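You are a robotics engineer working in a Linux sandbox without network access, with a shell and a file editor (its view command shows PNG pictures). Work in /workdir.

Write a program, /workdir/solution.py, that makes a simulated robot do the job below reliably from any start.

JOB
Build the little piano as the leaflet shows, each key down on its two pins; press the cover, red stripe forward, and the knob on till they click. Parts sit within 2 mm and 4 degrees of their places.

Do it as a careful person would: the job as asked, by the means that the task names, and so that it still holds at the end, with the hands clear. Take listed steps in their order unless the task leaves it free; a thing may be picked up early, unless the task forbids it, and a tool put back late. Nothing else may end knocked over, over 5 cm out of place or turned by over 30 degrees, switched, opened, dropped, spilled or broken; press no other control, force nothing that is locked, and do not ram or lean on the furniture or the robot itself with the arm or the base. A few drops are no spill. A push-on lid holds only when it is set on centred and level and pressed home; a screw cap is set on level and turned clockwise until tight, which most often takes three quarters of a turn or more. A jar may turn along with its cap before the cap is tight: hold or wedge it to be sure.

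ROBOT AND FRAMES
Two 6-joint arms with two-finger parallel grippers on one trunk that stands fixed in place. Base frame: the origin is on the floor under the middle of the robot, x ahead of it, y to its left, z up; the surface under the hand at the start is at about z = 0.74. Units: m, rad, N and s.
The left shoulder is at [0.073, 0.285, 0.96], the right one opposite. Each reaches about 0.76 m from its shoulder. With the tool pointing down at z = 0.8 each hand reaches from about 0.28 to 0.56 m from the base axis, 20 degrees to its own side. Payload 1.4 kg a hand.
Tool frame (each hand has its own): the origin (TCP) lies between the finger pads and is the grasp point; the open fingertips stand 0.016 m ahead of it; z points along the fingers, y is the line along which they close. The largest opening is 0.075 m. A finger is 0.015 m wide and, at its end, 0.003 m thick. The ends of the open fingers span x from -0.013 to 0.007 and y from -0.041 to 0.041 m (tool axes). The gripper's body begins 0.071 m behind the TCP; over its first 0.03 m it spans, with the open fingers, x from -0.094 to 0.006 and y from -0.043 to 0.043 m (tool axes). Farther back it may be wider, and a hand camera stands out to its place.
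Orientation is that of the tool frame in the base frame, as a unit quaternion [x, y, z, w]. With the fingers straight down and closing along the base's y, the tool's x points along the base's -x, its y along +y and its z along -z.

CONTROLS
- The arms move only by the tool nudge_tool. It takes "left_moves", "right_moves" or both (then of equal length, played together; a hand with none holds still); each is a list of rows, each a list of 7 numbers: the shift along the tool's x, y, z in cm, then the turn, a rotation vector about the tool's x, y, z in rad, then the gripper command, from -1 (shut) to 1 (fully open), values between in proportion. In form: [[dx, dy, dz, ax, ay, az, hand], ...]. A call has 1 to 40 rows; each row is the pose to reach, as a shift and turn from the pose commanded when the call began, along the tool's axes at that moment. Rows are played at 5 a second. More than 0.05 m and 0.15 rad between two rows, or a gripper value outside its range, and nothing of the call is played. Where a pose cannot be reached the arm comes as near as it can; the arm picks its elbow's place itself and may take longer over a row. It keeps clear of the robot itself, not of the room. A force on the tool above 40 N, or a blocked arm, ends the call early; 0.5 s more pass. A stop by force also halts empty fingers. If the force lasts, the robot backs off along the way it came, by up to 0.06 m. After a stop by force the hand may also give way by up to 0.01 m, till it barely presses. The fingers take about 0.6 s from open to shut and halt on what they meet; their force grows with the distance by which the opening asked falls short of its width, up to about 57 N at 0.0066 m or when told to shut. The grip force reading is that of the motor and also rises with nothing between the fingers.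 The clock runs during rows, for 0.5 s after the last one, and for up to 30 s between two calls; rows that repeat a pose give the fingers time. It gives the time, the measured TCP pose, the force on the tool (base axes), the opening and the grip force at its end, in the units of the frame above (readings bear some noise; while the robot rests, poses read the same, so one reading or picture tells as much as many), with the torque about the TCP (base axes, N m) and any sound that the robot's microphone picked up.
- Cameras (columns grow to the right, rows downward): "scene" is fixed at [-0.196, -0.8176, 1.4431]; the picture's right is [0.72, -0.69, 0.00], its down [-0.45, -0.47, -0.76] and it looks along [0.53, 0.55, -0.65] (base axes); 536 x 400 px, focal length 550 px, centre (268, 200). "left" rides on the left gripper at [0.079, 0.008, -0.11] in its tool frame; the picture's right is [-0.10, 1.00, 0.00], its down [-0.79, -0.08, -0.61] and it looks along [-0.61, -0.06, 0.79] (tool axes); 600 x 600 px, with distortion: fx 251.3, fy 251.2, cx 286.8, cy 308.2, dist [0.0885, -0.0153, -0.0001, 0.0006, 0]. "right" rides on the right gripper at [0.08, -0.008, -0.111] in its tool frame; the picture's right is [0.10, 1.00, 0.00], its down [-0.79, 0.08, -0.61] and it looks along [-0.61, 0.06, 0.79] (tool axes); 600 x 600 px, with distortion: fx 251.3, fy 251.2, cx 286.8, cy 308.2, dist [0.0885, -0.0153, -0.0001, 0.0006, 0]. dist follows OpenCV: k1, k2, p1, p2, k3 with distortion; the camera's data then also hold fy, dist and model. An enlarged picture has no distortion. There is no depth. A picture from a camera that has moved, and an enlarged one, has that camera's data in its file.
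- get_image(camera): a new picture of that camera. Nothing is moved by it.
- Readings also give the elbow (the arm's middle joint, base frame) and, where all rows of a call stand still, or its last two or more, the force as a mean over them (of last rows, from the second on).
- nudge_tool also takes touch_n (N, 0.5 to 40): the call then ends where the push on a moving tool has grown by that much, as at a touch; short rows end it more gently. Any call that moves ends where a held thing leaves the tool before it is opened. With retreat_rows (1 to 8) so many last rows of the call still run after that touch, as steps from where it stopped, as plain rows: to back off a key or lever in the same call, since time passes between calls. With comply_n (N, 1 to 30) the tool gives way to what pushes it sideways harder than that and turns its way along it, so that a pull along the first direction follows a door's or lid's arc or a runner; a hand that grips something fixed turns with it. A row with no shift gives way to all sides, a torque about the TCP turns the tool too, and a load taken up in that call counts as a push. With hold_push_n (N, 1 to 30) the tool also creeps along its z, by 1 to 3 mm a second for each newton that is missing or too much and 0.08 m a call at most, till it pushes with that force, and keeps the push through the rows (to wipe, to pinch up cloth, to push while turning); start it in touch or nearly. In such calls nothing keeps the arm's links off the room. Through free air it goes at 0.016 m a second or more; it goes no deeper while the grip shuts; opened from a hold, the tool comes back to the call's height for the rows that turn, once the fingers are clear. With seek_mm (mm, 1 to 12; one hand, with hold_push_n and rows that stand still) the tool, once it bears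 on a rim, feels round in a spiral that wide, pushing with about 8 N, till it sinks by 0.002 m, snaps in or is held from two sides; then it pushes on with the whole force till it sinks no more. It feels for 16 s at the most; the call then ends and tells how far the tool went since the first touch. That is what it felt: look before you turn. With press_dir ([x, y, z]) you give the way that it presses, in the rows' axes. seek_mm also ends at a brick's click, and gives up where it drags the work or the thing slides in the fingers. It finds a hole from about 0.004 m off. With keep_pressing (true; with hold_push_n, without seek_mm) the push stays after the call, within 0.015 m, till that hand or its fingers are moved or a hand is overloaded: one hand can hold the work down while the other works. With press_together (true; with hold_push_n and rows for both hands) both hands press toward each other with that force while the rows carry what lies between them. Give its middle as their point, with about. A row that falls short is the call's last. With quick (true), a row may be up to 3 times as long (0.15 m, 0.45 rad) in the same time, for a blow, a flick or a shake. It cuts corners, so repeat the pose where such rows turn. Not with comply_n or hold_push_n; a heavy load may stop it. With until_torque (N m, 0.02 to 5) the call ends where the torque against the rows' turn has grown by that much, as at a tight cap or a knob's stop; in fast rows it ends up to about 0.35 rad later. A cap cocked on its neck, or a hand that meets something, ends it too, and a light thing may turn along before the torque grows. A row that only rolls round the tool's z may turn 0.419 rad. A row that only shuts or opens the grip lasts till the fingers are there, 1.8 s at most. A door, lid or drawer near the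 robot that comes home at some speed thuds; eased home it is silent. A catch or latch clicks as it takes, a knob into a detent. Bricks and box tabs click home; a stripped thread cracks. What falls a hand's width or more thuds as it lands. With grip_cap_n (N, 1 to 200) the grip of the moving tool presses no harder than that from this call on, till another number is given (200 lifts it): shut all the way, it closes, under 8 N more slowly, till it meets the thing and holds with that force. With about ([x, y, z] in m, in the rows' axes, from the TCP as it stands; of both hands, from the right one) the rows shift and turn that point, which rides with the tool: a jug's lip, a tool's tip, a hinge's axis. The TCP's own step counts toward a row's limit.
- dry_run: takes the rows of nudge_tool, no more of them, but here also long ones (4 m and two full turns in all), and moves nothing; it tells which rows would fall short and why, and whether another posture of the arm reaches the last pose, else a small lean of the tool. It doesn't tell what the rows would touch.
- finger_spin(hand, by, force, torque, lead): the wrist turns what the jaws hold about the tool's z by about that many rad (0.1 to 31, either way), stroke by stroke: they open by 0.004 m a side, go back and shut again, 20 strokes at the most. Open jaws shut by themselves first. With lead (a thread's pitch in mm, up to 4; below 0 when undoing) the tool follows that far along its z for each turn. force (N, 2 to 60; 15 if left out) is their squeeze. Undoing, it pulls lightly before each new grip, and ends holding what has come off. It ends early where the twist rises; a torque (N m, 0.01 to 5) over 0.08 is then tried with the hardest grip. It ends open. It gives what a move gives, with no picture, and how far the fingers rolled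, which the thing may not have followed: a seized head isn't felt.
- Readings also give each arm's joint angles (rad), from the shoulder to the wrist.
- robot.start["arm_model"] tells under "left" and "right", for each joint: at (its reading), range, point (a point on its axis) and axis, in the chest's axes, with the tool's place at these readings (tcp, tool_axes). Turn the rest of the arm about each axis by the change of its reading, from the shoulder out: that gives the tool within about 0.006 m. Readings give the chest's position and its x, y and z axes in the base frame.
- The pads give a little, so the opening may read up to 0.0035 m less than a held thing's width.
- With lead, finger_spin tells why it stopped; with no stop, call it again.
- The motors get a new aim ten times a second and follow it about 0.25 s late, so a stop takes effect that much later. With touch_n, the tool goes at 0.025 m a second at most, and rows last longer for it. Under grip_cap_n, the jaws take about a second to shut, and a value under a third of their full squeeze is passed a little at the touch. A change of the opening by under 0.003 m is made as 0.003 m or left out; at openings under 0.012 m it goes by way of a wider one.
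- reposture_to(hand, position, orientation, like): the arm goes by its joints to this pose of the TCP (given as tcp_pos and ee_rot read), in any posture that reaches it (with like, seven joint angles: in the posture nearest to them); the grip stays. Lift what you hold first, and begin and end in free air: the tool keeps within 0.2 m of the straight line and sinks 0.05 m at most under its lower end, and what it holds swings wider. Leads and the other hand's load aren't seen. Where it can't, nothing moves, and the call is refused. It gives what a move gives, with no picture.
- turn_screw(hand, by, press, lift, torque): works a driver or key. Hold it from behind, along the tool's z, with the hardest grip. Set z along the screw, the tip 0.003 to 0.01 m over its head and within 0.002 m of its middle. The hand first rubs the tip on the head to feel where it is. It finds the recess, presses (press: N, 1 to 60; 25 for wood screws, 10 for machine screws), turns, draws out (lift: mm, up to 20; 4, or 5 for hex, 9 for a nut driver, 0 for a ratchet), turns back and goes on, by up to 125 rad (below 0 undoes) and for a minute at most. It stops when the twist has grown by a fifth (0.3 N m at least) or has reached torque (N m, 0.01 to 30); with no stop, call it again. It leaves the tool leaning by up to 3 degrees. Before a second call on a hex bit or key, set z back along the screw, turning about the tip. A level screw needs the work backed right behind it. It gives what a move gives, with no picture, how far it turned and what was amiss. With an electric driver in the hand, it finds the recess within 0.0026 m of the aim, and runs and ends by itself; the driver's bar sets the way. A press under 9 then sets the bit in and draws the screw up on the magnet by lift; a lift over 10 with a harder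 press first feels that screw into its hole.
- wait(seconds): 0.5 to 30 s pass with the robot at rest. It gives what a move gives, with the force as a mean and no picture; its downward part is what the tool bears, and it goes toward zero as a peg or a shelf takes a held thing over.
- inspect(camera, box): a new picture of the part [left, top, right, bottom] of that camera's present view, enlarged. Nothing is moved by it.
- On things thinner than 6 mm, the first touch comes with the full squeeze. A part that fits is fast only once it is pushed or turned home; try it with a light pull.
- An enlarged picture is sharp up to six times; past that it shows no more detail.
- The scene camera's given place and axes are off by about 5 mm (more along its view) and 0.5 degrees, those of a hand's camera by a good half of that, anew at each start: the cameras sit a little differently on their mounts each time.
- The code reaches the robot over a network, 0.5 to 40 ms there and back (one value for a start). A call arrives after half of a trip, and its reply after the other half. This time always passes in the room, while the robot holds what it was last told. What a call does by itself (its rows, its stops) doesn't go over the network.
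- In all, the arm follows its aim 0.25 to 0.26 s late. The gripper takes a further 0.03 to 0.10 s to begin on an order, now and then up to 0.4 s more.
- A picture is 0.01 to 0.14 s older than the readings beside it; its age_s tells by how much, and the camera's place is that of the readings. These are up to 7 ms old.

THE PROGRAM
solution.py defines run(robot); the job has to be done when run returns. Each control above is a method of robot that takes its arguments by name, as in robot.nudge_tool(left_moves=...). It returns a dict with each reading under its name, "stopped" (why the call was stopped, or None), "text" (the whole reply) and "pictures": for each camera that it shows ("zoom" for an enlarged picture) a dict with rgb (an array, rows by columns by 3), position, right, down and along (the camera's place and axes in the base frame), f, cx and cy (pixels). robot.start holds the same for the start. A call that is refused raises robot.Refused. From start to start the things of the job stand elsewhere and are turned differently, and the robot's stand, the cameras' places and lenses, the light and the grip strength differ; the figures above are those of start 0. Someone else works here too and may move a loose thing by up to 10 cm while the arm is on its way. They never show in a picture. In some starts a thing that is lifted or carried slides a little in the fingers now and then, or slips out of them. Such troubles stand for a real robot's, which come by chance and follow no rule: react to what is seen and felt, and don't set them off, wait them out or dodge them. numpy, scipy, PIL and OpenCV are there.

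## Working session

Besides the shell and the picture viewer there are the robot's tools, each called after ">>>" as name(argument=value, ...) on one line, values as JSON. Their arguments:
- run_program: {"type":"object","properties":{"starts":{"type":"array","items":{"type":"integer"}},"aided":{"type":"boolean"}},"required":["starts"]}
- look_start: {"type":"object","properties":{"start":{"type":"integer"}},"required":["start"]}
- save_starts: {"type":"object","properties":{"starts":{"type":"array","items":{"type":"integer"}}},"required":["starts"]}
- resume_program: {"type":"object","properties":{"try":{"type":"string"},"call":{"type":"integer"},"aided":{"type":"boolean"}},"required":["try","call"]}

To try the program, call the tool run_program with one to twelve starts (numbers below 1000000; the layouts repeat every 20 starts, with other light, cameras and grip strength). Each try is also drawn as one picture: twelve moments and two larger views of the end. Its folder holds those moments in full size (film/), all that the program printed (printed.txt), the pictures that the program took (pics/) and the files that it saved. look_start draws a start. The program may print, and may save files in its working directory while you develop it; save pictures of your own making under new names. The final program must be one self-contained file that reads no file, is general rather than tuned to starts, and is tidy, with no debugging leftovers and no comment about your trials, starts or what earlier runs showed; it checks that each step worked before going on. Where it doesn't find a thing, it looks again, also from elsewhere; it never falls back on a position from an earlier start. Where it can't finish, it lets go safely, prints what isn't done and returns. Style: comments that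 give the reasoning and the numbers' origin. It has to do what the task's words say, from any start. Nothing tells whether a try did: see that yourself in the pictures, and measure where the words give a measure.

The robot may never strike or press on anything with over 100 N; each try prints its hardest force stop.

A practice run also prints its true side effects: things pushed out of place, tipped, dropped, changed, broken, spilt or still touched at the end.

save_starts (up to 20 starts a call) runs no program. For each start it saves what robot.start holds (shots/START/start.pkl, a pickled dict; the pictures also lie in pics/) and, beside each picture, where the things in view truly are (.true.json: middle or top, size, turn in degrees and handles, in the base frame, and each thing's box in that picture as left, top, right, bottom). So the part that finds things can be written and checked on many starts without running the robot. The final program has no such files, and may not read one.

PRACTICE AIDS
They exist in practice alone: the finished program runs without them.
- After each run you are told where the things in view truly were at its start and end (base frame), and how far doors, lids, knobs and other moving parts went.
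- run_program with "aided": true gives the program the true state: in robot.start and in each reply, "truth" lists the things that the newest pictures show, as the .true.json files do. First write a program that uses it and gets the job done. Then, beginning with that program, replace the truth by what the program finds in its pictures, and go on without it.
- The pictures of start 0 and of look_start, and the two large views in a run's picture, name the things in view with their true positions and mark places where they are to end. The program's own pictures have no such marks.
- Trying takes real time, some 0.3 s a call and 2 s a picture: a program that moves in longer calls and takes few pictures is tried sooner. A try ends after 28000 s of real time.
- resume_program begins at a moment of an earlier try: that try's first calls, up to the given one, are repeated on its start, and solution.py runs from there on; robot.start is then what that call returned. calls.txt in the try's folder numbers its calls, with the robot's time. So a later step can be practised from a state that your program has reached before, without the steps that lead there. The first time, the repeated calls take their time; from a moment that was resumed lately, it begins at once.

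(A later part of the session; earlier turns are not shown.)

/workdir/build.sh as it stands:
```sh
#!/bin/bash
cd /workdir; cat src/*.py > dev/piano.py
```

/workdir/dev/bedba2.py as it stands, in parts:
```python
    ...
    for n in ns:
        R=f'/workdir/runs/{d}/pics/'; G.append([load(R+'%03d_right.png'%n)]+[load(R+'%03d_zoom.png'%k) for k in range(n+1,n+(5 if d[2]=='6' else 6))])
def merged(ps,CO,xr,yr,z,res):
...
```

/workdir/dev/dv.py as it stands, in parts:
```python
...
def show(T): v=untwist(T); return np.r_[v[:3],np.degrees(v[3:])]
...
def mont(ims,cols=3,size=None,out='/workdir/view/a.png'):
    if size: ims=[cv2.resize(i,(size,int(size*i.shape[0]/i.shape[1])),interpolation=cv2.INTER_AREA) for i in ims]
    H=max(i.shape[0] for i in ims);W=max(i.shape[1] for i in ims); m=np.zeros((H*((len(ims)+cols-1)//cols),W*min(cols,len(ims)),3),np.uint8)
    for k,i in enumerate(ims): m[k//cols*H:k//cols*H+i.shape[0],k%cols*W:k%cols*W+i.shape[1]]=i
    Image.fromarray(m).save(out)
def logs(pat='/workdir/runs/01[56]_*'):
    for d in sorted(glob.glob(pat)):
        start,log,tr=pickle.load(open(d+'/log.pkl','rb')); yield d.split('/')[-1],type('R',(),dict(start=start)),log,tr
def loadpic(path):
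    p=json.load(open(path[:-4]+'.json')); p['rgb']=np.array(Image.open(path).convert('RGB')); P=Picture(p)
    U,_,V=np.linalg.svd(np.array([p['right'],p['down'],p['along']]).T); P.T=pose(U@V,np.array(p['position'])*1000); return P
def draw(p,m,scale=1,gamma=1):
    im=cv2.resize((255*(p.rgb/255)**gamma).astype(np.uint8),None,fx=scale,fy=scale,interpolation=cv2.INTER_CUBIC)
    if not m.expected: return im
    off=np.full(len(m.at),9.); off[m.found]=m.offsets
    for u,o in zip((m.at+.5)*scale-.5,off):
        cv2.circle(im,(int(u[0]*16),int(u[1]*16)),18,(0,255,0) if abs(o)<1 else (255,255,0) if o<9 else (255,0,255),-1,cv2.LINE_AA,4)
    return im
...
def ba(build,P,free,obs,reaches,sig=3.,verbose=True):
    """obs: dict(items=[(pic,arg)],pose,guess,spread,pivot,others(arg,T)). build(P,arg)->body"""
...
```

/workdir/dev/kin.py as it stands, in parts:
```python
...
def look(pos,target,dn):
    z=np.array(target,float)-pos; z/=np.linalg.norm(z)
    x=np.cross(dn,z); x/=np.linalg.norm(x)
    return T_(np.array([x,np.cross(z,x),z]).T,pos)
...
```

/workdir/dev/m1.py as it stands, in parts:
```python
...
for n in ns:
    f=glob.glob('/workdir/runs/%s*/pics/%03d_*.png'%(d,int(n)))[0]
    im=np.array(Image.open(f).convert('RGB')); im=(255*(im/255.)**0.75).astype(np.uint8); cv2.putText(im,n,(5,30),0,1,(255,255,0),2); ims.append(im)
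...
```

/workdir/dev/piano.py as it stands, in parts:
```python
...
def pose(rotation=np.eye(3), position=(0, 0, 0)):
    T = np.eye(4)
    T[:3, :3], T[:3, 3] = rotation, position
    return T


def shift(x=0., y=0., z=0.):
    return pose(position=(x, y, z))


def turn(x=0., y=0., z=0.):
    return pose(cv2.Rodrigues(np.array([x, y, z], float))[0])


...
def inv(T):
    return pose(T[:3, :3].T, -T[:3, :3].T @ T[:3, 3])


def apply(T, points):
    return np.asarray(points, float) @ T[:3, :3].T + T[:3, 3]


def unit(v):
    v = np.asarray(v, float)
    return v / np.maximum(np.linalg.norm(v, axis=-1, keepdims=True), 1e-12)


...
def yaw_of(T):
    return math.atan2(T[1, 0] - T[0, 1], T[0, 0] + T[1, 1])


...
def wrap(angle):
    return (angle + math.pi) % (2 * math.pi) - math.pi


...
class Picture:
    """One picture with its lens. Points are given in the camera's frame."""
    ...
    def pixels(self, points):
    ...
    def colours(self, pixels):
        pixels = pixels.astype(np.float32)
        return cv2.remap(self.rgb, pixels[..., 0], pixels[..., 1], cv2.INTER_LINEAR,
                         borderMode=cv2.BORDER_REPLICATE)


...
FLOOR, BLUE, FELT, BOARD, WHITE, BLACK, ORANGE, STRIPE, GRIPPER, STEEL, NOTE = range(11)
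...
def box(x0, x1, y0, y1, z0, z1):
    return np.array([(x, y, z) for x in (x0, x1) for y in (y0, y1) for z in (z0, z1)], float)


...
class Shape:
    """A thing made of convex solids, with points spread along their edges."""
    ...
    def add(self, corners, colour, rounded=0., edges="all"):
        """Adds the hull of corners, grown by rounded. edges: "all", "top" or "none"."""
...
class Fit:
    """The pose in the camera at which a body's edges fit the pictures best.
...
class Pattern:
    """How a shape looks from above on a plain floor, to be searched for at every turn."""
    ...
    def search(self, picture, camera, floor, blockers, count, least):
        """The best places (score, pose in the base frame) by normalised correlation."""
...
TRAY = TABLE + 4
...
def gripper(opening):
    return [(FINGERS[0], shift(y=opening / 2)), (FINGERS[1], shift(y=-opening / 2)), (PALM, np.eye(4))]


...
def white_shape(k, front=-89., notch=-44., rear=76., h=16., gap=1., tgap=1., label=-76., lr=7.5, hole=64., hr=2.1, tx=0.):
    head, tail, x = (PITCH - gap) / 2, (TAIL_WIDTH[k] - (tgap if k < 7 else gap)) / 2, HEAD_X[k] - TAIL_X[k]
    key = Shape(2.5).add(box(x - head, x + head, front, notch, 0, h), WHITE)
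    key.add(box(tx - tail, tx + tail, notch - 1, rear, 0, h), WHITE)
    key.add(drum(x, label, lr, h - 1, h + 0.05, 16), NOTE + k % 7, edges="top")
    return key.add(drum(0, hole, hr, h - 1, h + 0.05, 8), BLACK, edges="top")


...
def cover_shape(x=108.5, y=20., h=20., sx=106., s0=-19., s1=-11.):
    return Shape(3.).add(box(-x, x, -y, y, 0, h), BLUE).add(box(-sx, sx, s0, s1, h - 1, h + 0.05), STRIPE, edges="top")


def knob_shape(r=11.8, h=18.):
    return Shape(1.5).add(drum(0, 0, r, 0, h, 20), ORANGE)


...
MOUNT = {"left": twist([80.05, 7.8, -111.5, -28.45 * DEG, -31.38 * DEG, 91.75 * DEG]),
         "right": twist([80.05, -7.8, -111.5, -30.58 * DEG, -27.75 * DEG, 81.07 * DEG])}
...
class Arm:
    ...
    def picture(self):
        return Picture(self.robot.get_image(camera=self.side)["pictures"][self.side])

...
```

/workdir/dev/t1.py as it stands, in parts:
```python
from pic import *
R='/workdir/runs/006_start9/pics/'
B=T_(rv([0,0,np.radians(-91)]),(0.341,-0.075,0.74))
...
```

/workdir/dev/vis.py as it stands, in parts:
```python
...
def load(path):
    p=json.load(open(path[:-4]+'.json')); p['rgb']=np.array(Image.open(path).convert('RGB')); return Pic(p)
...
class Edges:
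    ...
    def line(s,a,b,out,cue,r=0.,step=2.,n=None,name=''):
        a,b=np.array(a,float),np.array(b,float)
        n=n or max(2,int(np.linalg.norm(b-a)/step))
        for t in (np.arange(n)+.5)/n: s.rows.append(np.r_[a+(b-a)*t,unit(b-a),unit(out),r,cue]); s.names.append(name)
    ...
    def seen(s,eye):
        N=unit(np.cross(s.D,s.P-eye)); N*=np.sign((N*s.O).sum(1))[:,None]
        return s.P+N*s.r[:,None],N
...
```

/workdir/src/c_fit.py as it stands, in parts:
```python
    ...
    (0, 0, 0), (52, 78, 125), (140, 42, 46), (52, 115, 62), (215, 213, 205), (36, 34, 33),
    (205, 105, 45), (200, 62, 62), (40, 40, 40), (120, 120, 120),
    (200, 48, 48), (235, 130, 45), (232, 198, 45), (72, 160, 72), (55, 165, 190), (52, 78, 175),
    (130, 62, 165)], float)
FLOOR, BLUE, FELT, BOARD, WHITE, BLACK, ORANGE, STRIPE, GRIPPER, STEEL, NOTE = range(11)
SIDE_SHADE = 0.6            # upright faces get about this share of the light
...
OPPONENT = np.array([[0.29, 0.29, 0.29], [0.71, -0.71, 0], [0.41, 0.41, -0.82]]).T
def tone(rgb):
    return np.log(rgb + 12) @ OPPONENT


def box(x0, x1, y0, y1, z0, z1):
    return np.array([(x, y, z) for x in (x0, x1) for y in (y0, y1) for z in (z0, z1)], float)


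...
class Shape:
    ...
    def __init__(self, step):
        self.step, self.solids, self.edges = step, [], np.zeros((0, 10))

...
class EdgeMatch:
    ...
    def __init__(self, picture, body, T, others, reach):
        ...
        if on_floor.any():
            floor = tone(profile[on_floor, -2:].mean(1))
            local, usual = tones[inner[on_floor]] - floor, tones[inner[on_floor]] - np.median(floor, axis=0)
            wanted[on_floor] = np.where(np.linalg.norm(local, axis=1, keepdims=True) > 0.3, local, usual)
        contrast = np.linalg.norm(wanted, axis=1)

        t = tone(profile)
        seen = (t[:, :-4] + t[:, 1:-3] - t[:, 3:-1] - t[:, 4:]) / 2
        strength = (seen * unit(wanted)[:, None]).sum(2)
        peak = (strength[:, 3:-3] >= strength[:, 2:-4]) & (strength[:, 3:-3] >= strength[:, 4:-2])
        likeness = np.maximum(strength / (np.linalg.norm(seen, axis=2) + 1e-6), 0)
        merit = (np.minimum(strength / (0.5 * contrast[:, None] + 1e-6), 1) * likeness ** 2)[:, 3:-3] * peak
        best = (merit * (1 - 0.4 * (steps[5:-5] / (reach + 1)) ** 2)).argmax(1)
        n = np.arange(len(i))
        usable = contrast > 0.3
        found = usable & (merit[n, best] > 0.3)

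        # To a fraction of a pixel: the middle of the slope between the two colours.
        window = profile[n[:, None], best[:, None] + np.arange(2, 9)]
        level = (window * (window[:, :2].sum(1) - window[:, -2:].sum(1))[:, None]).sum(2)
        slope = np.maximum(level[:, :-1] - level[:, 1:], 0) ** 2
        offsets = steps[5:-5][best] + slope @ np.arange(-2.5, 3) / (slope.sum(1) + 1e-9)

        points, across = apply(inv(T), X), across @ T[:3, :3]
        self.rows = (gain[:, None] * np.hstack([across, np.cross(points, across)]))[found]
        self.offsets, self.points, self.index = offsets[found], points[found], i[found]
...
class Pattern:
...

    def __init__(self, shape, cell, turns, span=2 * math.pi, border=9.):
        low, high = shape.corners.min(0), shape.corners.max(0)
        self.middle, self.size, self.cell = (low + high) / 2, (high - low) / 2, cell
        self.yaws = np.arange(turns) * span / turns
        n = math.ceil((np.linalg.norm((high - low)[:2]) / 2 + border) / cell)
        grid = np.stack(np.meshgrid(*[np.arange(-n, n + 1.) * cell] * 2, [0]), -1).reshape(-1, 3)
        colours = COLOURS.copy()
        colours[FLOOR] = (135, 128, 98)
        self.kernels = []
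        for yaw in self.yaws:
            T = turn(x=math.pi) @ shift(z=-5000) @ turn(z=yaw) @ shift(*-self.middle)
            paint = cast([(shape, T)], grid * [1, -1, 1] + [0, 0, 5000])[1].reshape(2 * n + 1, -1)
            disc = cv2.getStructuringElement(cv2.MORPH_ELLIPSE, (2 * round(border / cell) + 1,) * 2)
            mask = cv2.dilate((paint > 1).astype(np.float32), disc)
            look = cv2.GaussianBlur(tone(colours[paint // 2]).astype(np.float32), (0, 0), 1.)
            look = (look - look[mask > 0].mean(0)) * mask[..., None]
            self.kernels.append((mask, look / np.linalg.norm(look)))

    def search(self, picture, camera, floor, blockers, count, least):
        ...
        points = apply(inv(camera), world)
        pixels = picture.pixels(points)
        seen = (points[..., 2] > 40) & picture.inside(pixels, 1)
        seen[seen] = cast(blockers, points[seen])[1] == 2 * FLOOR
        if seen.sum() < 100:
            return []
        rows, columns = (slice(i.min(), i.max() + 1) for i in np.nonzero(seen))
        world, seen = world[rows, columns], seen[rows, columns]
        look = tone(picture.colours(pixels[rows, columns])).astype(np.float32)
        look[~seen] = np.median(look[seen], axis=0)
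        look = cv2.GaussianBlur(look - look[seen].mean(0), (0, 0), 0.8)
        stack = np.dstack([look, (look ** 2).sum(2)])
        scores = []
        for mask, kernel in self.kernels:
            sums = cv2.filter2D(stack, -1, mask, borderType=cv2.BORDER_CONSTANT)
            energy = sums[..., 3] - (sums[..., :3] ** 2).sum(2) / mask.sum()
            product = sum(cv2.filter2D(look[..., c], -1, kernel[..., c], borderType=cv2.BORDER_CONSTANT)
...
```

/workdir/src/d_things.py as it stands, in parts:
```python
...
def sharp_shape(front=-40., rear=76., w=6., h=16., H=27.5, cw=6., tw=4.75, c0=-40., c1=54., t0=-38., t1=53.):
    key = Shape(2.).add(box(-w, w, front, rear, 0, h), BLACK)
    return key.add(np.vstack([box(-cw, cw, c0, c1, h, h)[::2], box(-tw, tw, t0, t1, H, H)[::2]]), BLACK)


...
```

View /workdir/view/a.png

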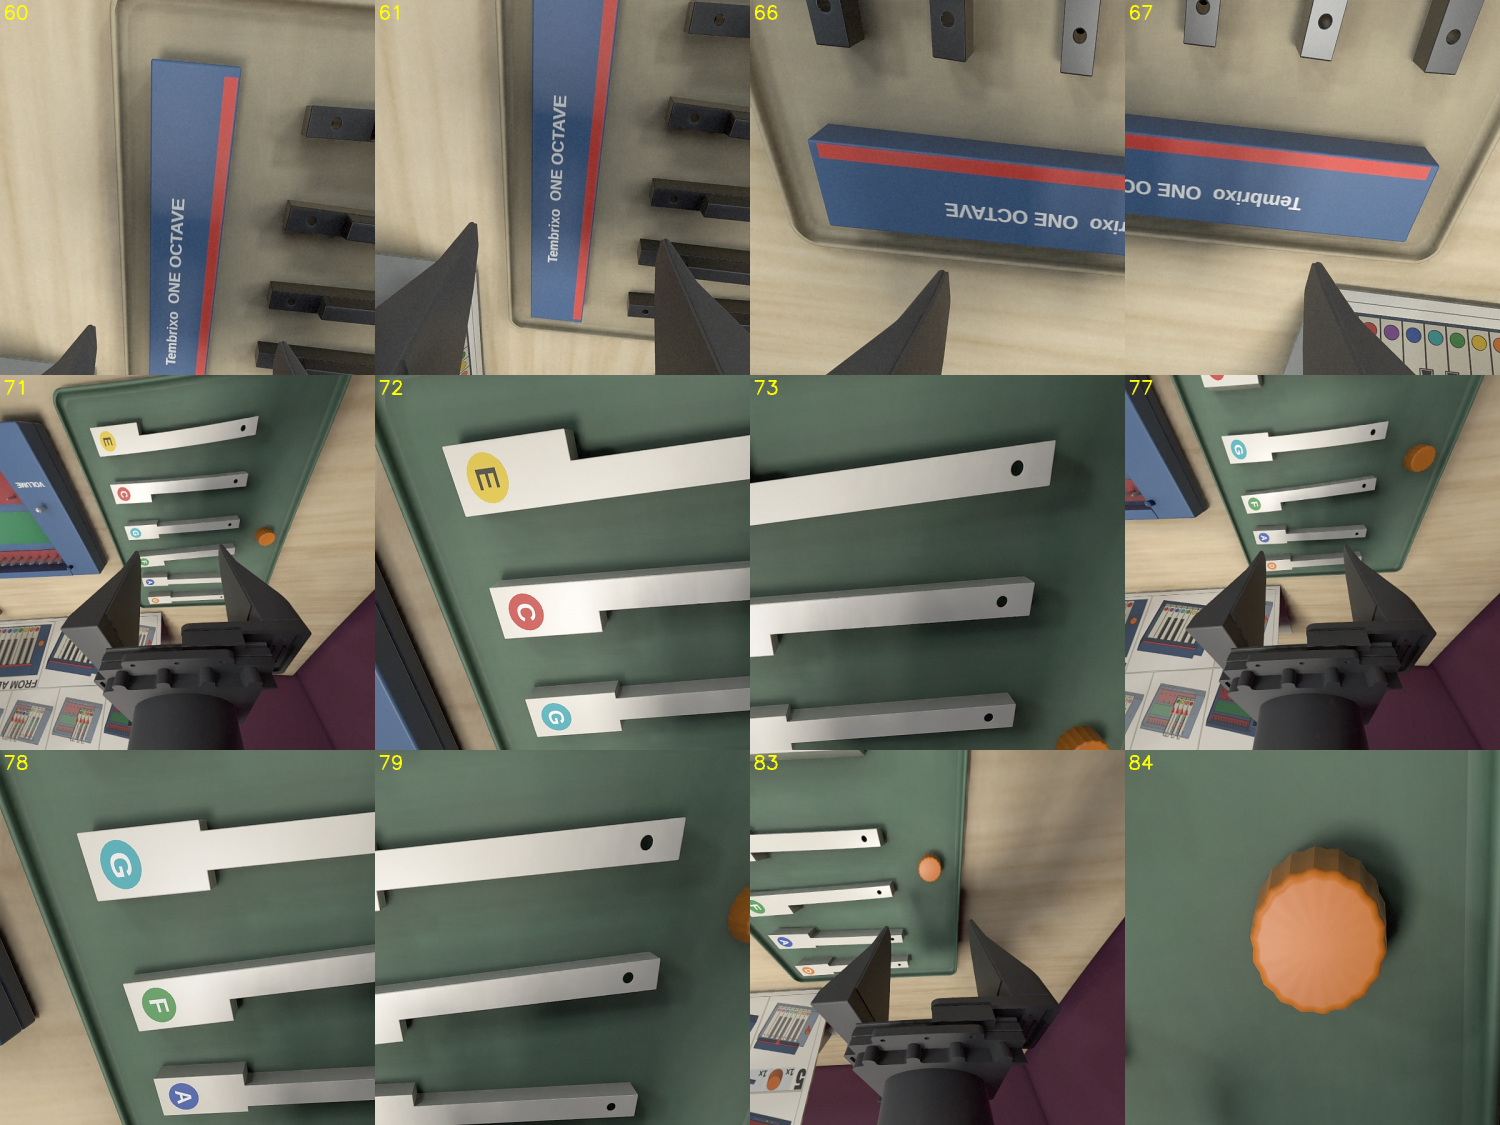

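```bash
cd /workdir/dev; cat > t8.py <<'E'
from dv import *
t=time.time()
PW=Pattern(Shape(9.).add(box(-8,8,-89,76,0,16),WHITE),3.,45,math.pi)
PS=Pattern(Shape(9.).add(box(-7,7,-40,76,0,24),BLACK),3.,36,math.pi)
PC=Pattern(cover_shape(),4.,60)
PK=Pattern(knob_shape(),3.,1)
print(time.time()-t)
ims=[]
for name,R,log,tr in logs():
  arms={s:Arm(R,s) for s in ('left','right')}
  for l in log:
    if l['tag']!='survey': continue
    a=arms[l['side']]; a.q=l['q']; p=Picture(l['ps'][0]); G=[(s,inv(a.mount)@P) for s,P in gripper(l['width'])]
    im=p.rgb.astype(np.uint8).copy(); t=time.time()
    for pat,col,n in ((PW,(255,0,0),8),(PS,(0,255,0),7),(PC,(0,255,255),2),(PK,(255,255,0),2)):
        for sc,T in pat.search(p,a.camera,TRAY,G,n,0.45):
            ends=apply(inv(a.camera)@T,pat.middle+np.array([[0,-1,0],[0,1,0]] if pat is not PC else [[-1,0,0],[1,0,0]])*pat.size); u=p.pixels(ends).astype(int)
            cv2.line(im,tuple(u[0]),tuple(u[1]),col,1); cv2.putText(im,'%d'%(sc*100),tuple(u[0]),0,0.45,col,1)
    ims.append(im[:400])
  print(name,time.time()-t)
  if len(ims)>=12: break
mont(ims,3,500)
E
python3 t8.py
```

```text
0.10132527351379395
015_start116 2.0061774253845215
015_start23 1.9213461875915527
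016_start137 1.847623586654663
```

View /workdir/view/a.png

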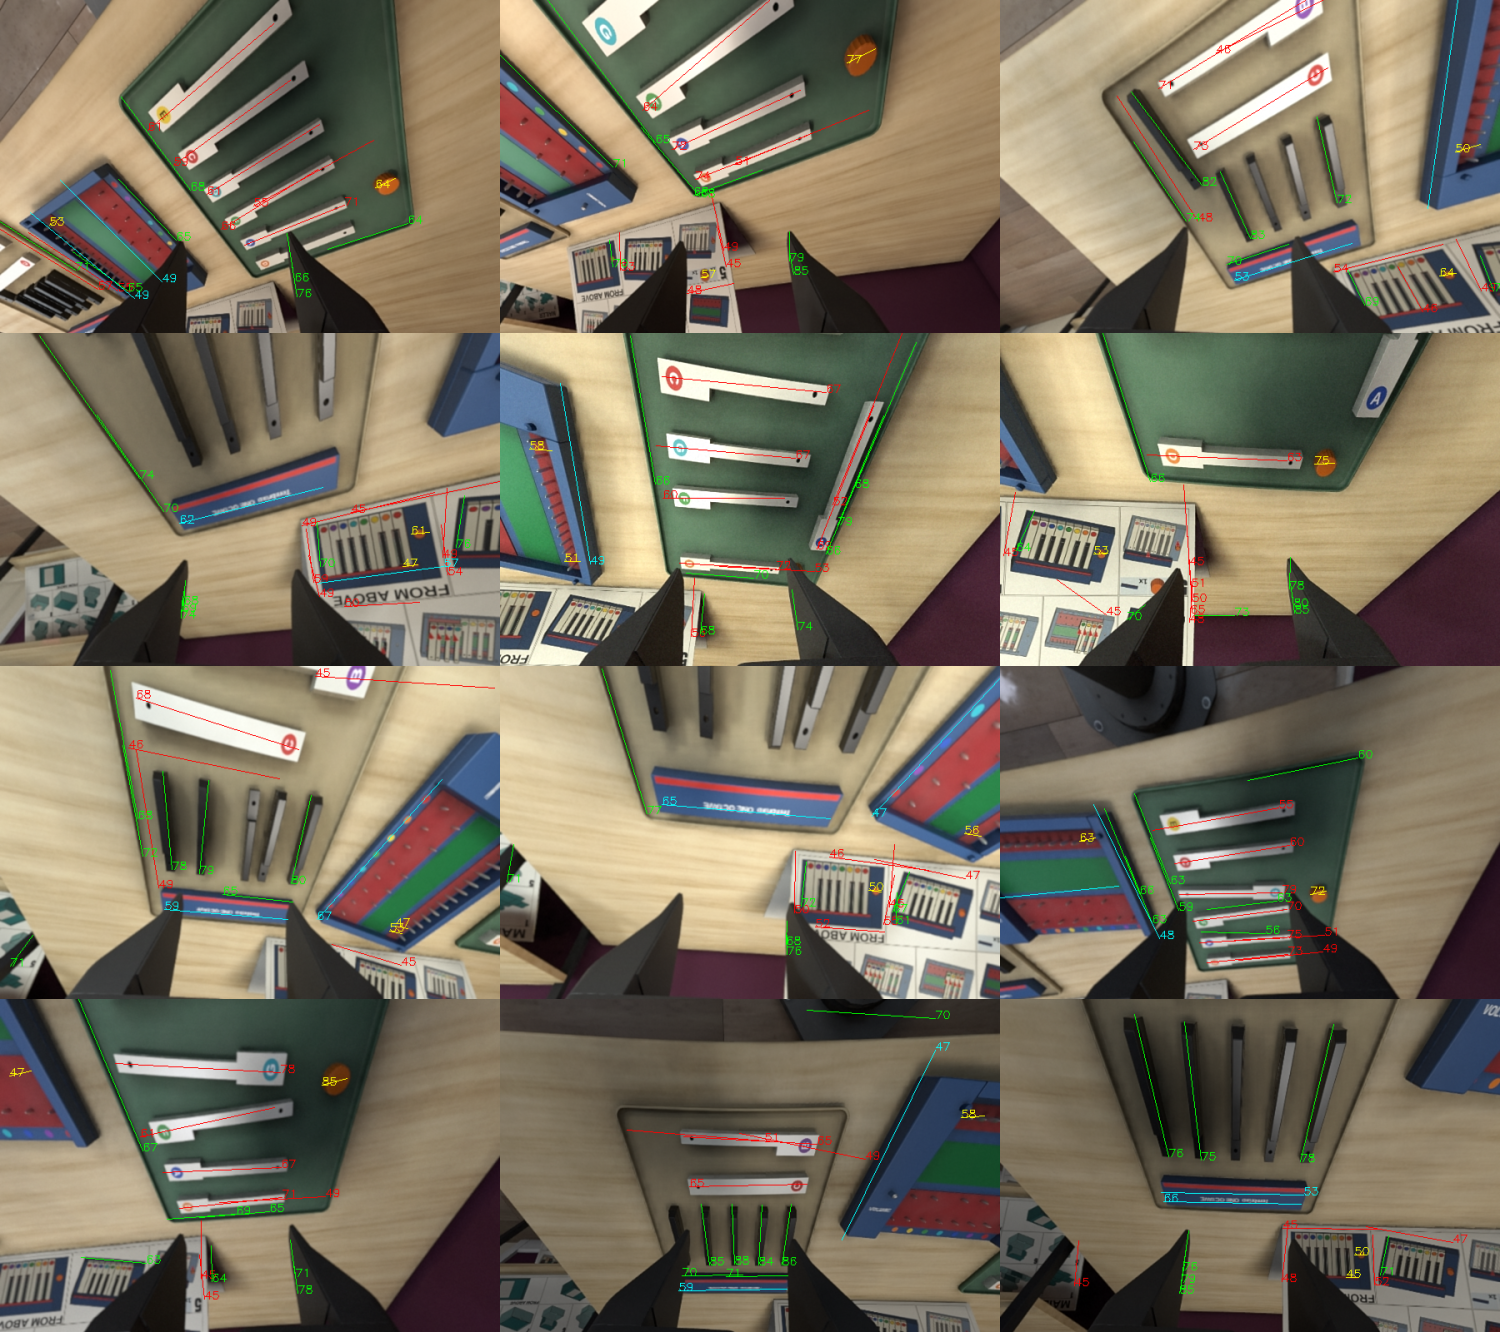

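```bash
cd /workdir; python3 - <<'E'
import re
s=open('src/c_fit.py').read()
s=s.replace("(205, 105, 45), (200, 62, 62), (40, 40, 40), (120, 120, 120),","(205, 105, 45), (200, 62, 62), (40, 40, 40), (120, 120, 120), (40, 38, 36),")
s=s.replace("GRIPPER, STEEL, NOTE = range(11)","GRIPPER, STEEL, GLOSS, NOTE = range(12)")
s=s.replace("""        strength = (seen * unit(wanted)[:, None]).sum(2)
""","""        strength = (seen * unit(wanted)[:, None]).sum(2)
        # A glossy top may mirror a lamp and be of any grey, so any step will do at its edge.
        shiny = (inner == 2 * GLOSS) | (outer == 2 * GLOSS)
        strength[shiny], contrast[shiny] = np.linalg.norm(seen[shiny], axis=2), 0.7
""")
s=s.replace("""        found = usable & (merit[n, best] > 0.3)
""","""        found = usable & (merit[n, best] > 0.3)
        usable &= found | (inner // 2 != outer // 2)        # a fold may not show at all
""")
s=s.replace("""    def __init__(self, shape, cell, turns, span=2 * math.pi, border=9.):
""","""    def __init__(self, shape, cell, turns, span=2 * math.pi, border=9., look=tone):
        self.look = look
""")
s=s.replace("cv2.GaussianBlur(tone(colours[paint // 2])","cv2.GaussianBlur(self.look(colours[paint // 2])")
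s=s.replace("look = tone(picture.colours(pixels[rows, columns]))","look = self.look(picture.colours(pixels[rows, columns]))")
s=s.replace('''def box(x0''','''def tint(rgb):
    """The colour differences alone, in which a lamp's white reflection does not show."""
    return rgb @ (OPPONENT * [0, 0.025, 0.025])


def box(x0''')
open('src/c_fit.py','w').write(s)
s=open('src/d_things.py').read()
s=s.replace("""0, h), BLACK)
    return key.add(np.vstack([box(-cw, cw, c0, c1, h, h)[::2], box(-tw, tw, t0, t1, H, H)[::2]]), BLACK)""","""0, h), GLOSS)
    return key.add(np.vstack([box(-cw, cw, c0, c1, h, h)[::2], box(-tw, tw, t0, t1, H, H)[::2]]), GLOSS)""")
open('src/d_things.py','w').write(s)
E
./build.sh; cd dev; sed -i 's/BLACK),3.,36,math.pi)/BLACK),3.,36,math.pi,look=tint)/; s/in ((PW,(255,0,0),8),(PS,(0,255,0),7),(PC,(0,255,255),2),(PK,(255,255,0),2))/in ((PS,(0,255,0),9),)/; s/if l\[.tag.\]!=.survey.: continue/if l["tag"]!="survey" or l["side"]=="left": continue/' t8.py; python3 t8.py
```

```text
0.10756611824035645
015_start116 0.6543543338775635
015_start23 0.6579477787017822
016_start137 0.6271984577178955
016_start151 0.6889581680297852
016_start162 0.6896946430206299
016_start46 0.7173690795898438
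```

View /workdir/view/a.png

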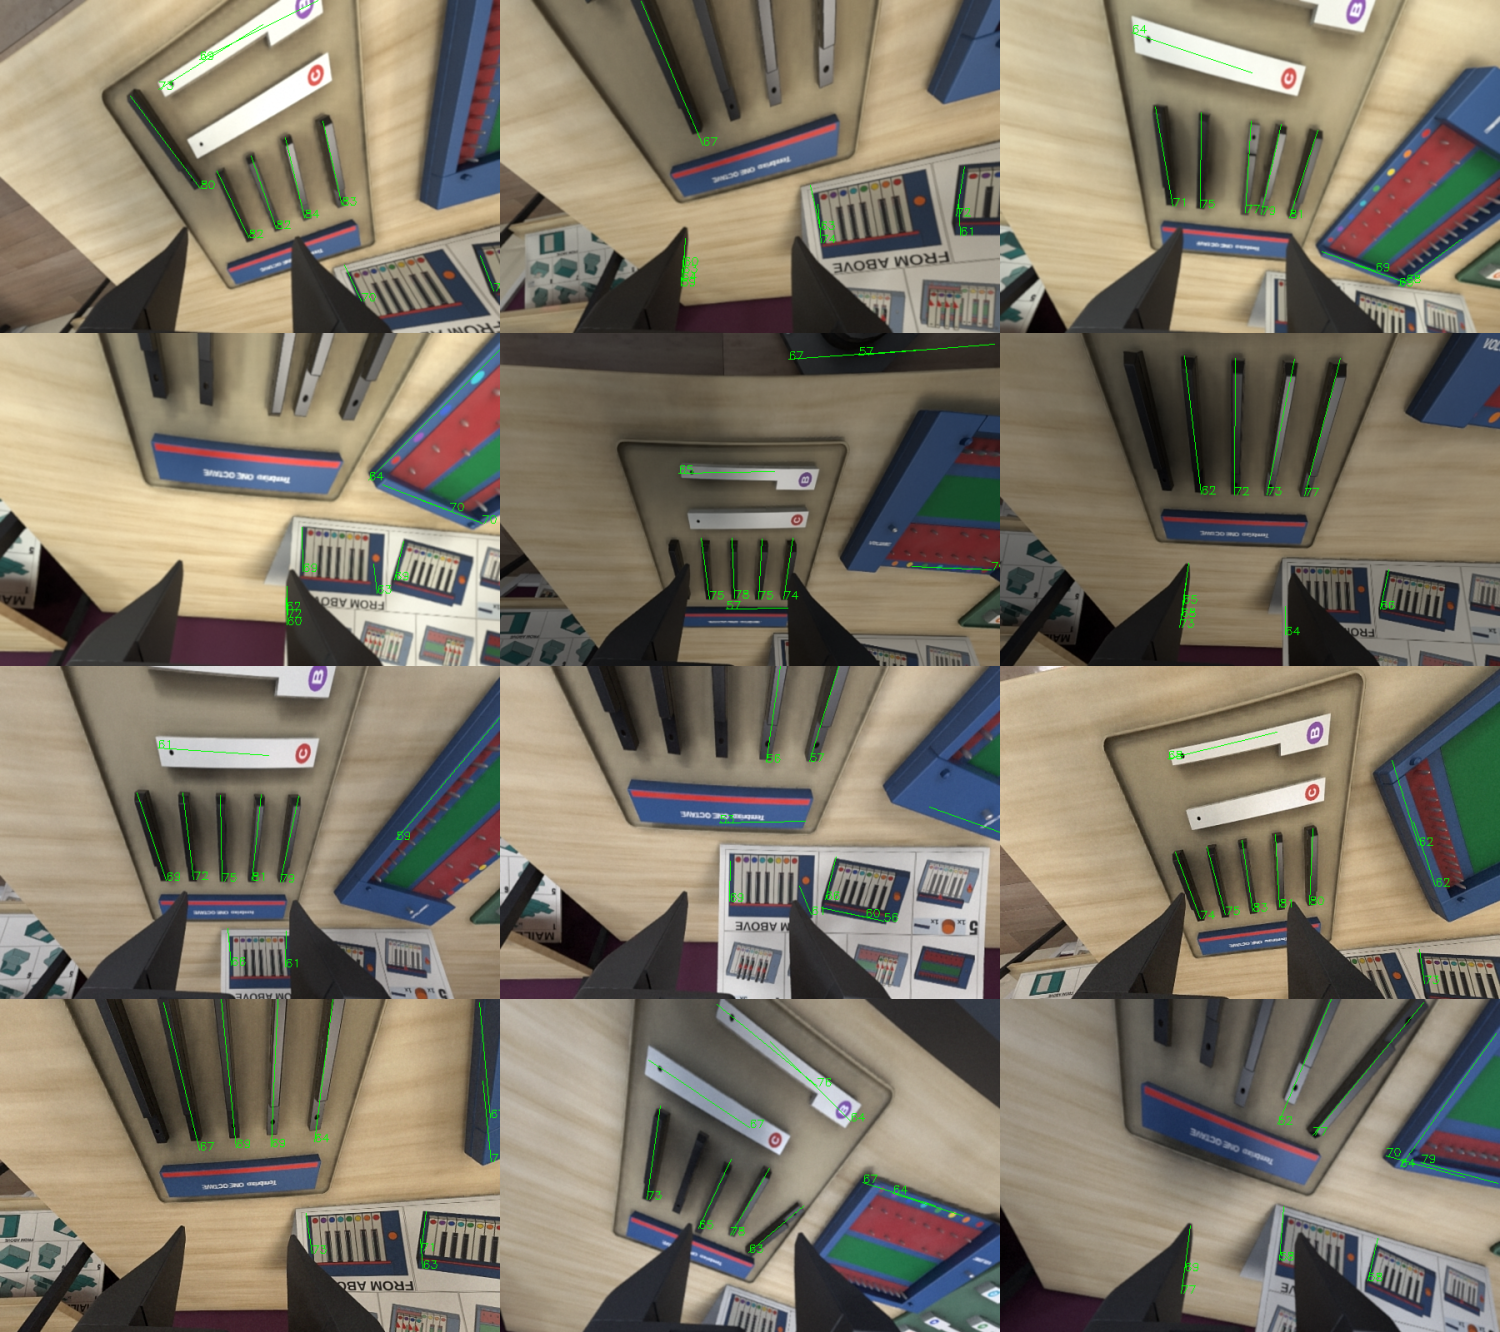

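```bash
cd /workdir/dev; cat > t9.py <<'E'
from dv import *
tr=json.load(open('/workdir/shots/9/pics/000_scene.true.json'))['things']
for s in ('left','right'):
    for t in json.load(open('/workdir/shots/9/pics/000_%s.true.json'%s))['things']:
        if not any(t['name']==u['name'] and t['centre']==u['centre'] for u in tr): tr.append(t)
PW=Pattern(Shape(9.).add(box(-8,8,-89,76,0,16),WHITE),3.,45,math.pi)
PS=Pattern(Shape(9.).add(box(-7,7,-40,76,0,24),BLACK),3.,36,math.pi,look=tint)
PC=Pattern(cover_shape(),4.,60); PK=Pattern(knob_shape(),3.,1)
NAMES=['c','d','e','f','g','a','b','top c']
D='/workdir/runs/006_start9/pics/'
sets={39:(40,41,42),47:(48,49),53:(54,),59:(60,61),65:(66,67),71:(72,73),77:(78,79),83:(84,)}
obs={'white':[],'sharp':[],'cover':[],'knob':[]}; ims=[]
for n,zs in sets.items():
    f=glob.glob(D+'%03d_*.png'%n)[0]; side='left' if 'left' in f else 'right'; p=loadpic(f); C=p.T; Z=[]
    for z in zs:
        q=loadpic(D+'%03d_zoom.png'%z); assert np.abs(q.T-C).max()<0.05,(q.T,C); Z.append(q)
    G=[(s,inv(MOUNT[side])@P) for s,P in gripper(75)]
    for kind,pat in (('white',PW),('sharp',PS),('cover',PC),('knob',PK)):
        for sc,T in pat.search(p,C,TRAY,G,8,0.5):
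            c=apply(T,pat.middle); cand=[t for t in tr if {'white':'note','sharp':'sharp','cover':'cover','knob':'knob'}[kind] in t['name']]
            if not cand: cand=[dict(name='knob',centre=c/1000,yaw=0)]
            t=min(cand,key=lambda t:np.linalg.norm(np.array(t['centre'][:2])*1000-c[:2]))
            if np.linalg.norm(np.array(t['centre'][:2])*1000-c[:2])>24: continue
            arg=NAMES.index(t['name'][:-9]) if kind=='white' else 0
            sh={'white':lambda:white_shape(arg),'sharp':sharp_shape,'cover':cover_shape,'knob':knob_shape}[kind]()
            if abs(wrap(yaw_of(T)-np.radians(t['yaw'])))>1.5 and kind!='knob': T=T@shift(*pat.middle)@turn(z=math.pi)@shift(*-pat.middle)
            sp=[6,8,8,.05,.05,.08 if kind!='knob' else 1e-3]
            ft=max((Fit([p],[(sh,np.eye(4))],inv(C)@T,sp,G,[10,7,5,3,2],start=inv(C)@T@shift(0,dy)) for dy in (-6,0,6)),key=lambda f:f.score)
            print(n,t['name'],round(sc,2),round(ft.score,2),ft.expected,end=' | ')
            if ft.score>0.4: obs[kind].append(dict(items=[(x,arg) for x in [p]+Z],pose=ft.pose,guess=ft.pose@np.eye(4),spread=sp,others=lambda a,T,G=G:G,C=C,n=n))
    print()
import dill
E
sed -i 's/^import dill//' t9.py; cat >> t9.py <<'E'
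for k in obs:
    for o in obs[k]: o['G']=o['others'](0,0); del o['others']
pickle.dump(obs,open('partobs.pkl','wb'))
E
python3 t9.py
```

```text
39 top c note key 0.64 0.87 198 | 39 sharp key 0.78 0.85 205 | 39 sharp key 0.65 0.88 174 | 39 sharp key 0.64 0.87 215 | 39 sharp key 0.63 0.91 271 | 39 key cover 0.53 0.94 261 | 
47 sharp key 0.82 0.86 255 | 47 sharp key 0.78 0.7 249 | 47 sharp key 0.77 0.86 250 | 47 sharp key 0.73 0.81 243 | 47 sharp key 0.65 0.88 197 | 47 key cover 0.5 0.42 322 | 
53 top c note key 0.64 0.7 231 | 53 sharp key 0.76 0.7 222 | 53 sharp key 0.71 0.65 124 | 53 sharp key 0.64 0.82 219 | 53 sharp key 0.59 0.84 213 | 53 sharp key 0.55 0.37 212 | 53 key cover 0.64 0.26 226 | 53 key cover 0.57 0.76 237 | 
59 top c note key 0.6 0.82 195 | 59 sharp key 0.75 0.8 268 | 59 sharp key 0.73 0.76 249 | 59 sharp key 0.68 0.8 248 | 59 key cover 0.79 0.62 263 | 59 key cover 0.63 0.62 264 | 
65 sharp key 0.6 0.72 139 | 65 sharp key 0.58 0.87 142 | 65 sharp key 0.56 0.88 84 | 65 key cover 0.64 0.63 393 | 65 key cover 0.61 0.29 392 | Traceback (most recent call last):
  File "/workdir/dev/t9.py", line 16, in <module>
    q=loadpic(D+'%03d_zoom.png'%z); assert np.abs(q.T-C).max()<0.05,(q.T,C); Z.append(q)
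                                           ^^^^^^^^^^^^^^^^^^^^^^^^
AssertionError: (array([[  0.1 ,   0.78,   0.62, 271.9 ],
       [  0.99,  -0.08,  -0.07, 196.9 ],
       [ -0.  ,   0.62,  -0.78, 975.7 ],
       [  0.  ,   0.  ,   0.  ,   1.  ]]), array([[  0.1 ,   0.78,   0.62, 272.  ],
       [  0.99,  -0.08,  -0.07, 196.9 ],
       [ -0.  ,   0.62,  -0.78, 975.7 ],
       [  0.  ,   0.  ,   0.  ,   1.  ]]))
```

```bash
cd /workdir/dev; sed -i 's/max()<0.05,/max()<0.3,/' t9.py; python3 t9.py | tail -3; cat > t10.py <<'E'
from dv import *
import inspect
obs=pickle.load(open('partobs.pkl','rb'))
def defaults(f): return {k:v.default for k,v in inspect.signature(f).parameters.items() if v.default is not inspect._empty}
for k in obs:
    for o in obs[k]: o['others']=lambda a,T,G=o['G']:G
ims=[]
def run(kind,f,free,R=[8,6,5,4,3,3]):
    P=ba((lambda P,a:[(f(a,**P) if kind=='white' else f(**P),np.eye(4))]),defaults(f),free,obs[kind],R,verbose=False)
    print(kind,[round(o['score'],2) for o in obs[kind]])
    L=sorted(((m.expected,i,j) for i,o in enumerate(obs[kind]) for j,m in enumerate(o['ms']) if j),reverse=True)[:3]
    for _,i,j in L: ims.append(draw(obs[kind][i]['items'][j][0],obs[kind][i]['ms'][j],gamma=.8))
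run('white',white_shape,['notch','h','gap','tgap','label','lr','hole','hr'])
run('sharp',sharp_shape,['w','h','H','cw','tw','c0','c1','t0','t1'])
run('cover',cover_shape,['y','h','sx','s0','s1'])
run('knob',knob_shape,['h'])
mont(ims,4,400)
E
python3 t10.py
```

```text
71 a note key 0.72 0.73 219 | 71 c note key 0.6 0.66 281 | 71 f note key 0.59 0.92 214 | 71 d note key 0.59 0.35 61 | 71 g note key 0.59 0.61 264 | 71 e note key 0.58 0.88 265 | 71 volume knob 0.69 0.89 199 | 
77 g note key 0.66 0.66 270 | 77 f note key 0.63 0.66 280 | 77 a note key 0.58 0.62 268 | 77 d note key 0.53 0.81 207 | 77 volume knob 0.81 0.86 198 | 
83 f note key 0.68 0.85 258 | 83 a note key 0.64 0.83 254 | 83 g note key 0.61 0.79 189 | 83 volume knob 0.6 0.83 191 | 
notch=-40.91(0.19), h=14.24(0.23), gap=1.12(0.03), tgap=1.08(0.03), label=-75.17(0.10), lr=7.94(0.04), hole=63.08(0.11), hr=2.17(0.06)
white [np.float64(0.97), np.float64(0.67), np.float64(0.87), np.float64(0.8), np.float64(0.66), np.float64(0.97), np.float64(0.6), np.float64(0.97), np.float64(0.68), np.float64(0.65), np.float64(0.6), np.float64(0.84), np.float64(0.9), np.float64(0.88), np.float64(0.84)]
w=5.97(0.02), h=16.28(0.26), H=28.12(0.39), cw=5.92(0.03), tw=4.47(0.02), c0=-39.99(0.06), c1=51.70(0.20), t0=-36.99(0.15), t1=52.70(0.25)
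sharp [np.float64(0.74), np.float64(0.89), np.float64(0.87), np.float64(0.87), np.float64(0.76), np.float64(0.8), np.float64(0.92), np.float64(0.82), np.float64(0.93), np.float64(0.68), np.float64(0.82), np.float64(0.91), np.float64(0.91), np.float64(0.77), np.float64(0.74), np.float64(0.85), np.float64(0.78), np.float64(0.92), np.float64(0.86)]
y=19.55(0.04), h=21.20(0.23), sx=104.73(0.10), s0=-19.55(0.05), s1=-13.33(0.05)
cover [np.float64(0.97), np.float64(0.5), np.float64(0.99), np.float64(0.97), np.float64(0.97), np.float64(0.99)]
h=17.73(0.44)
knob [np.float64(0.92), np.float64(0.93), np.float64(0.63)]
```

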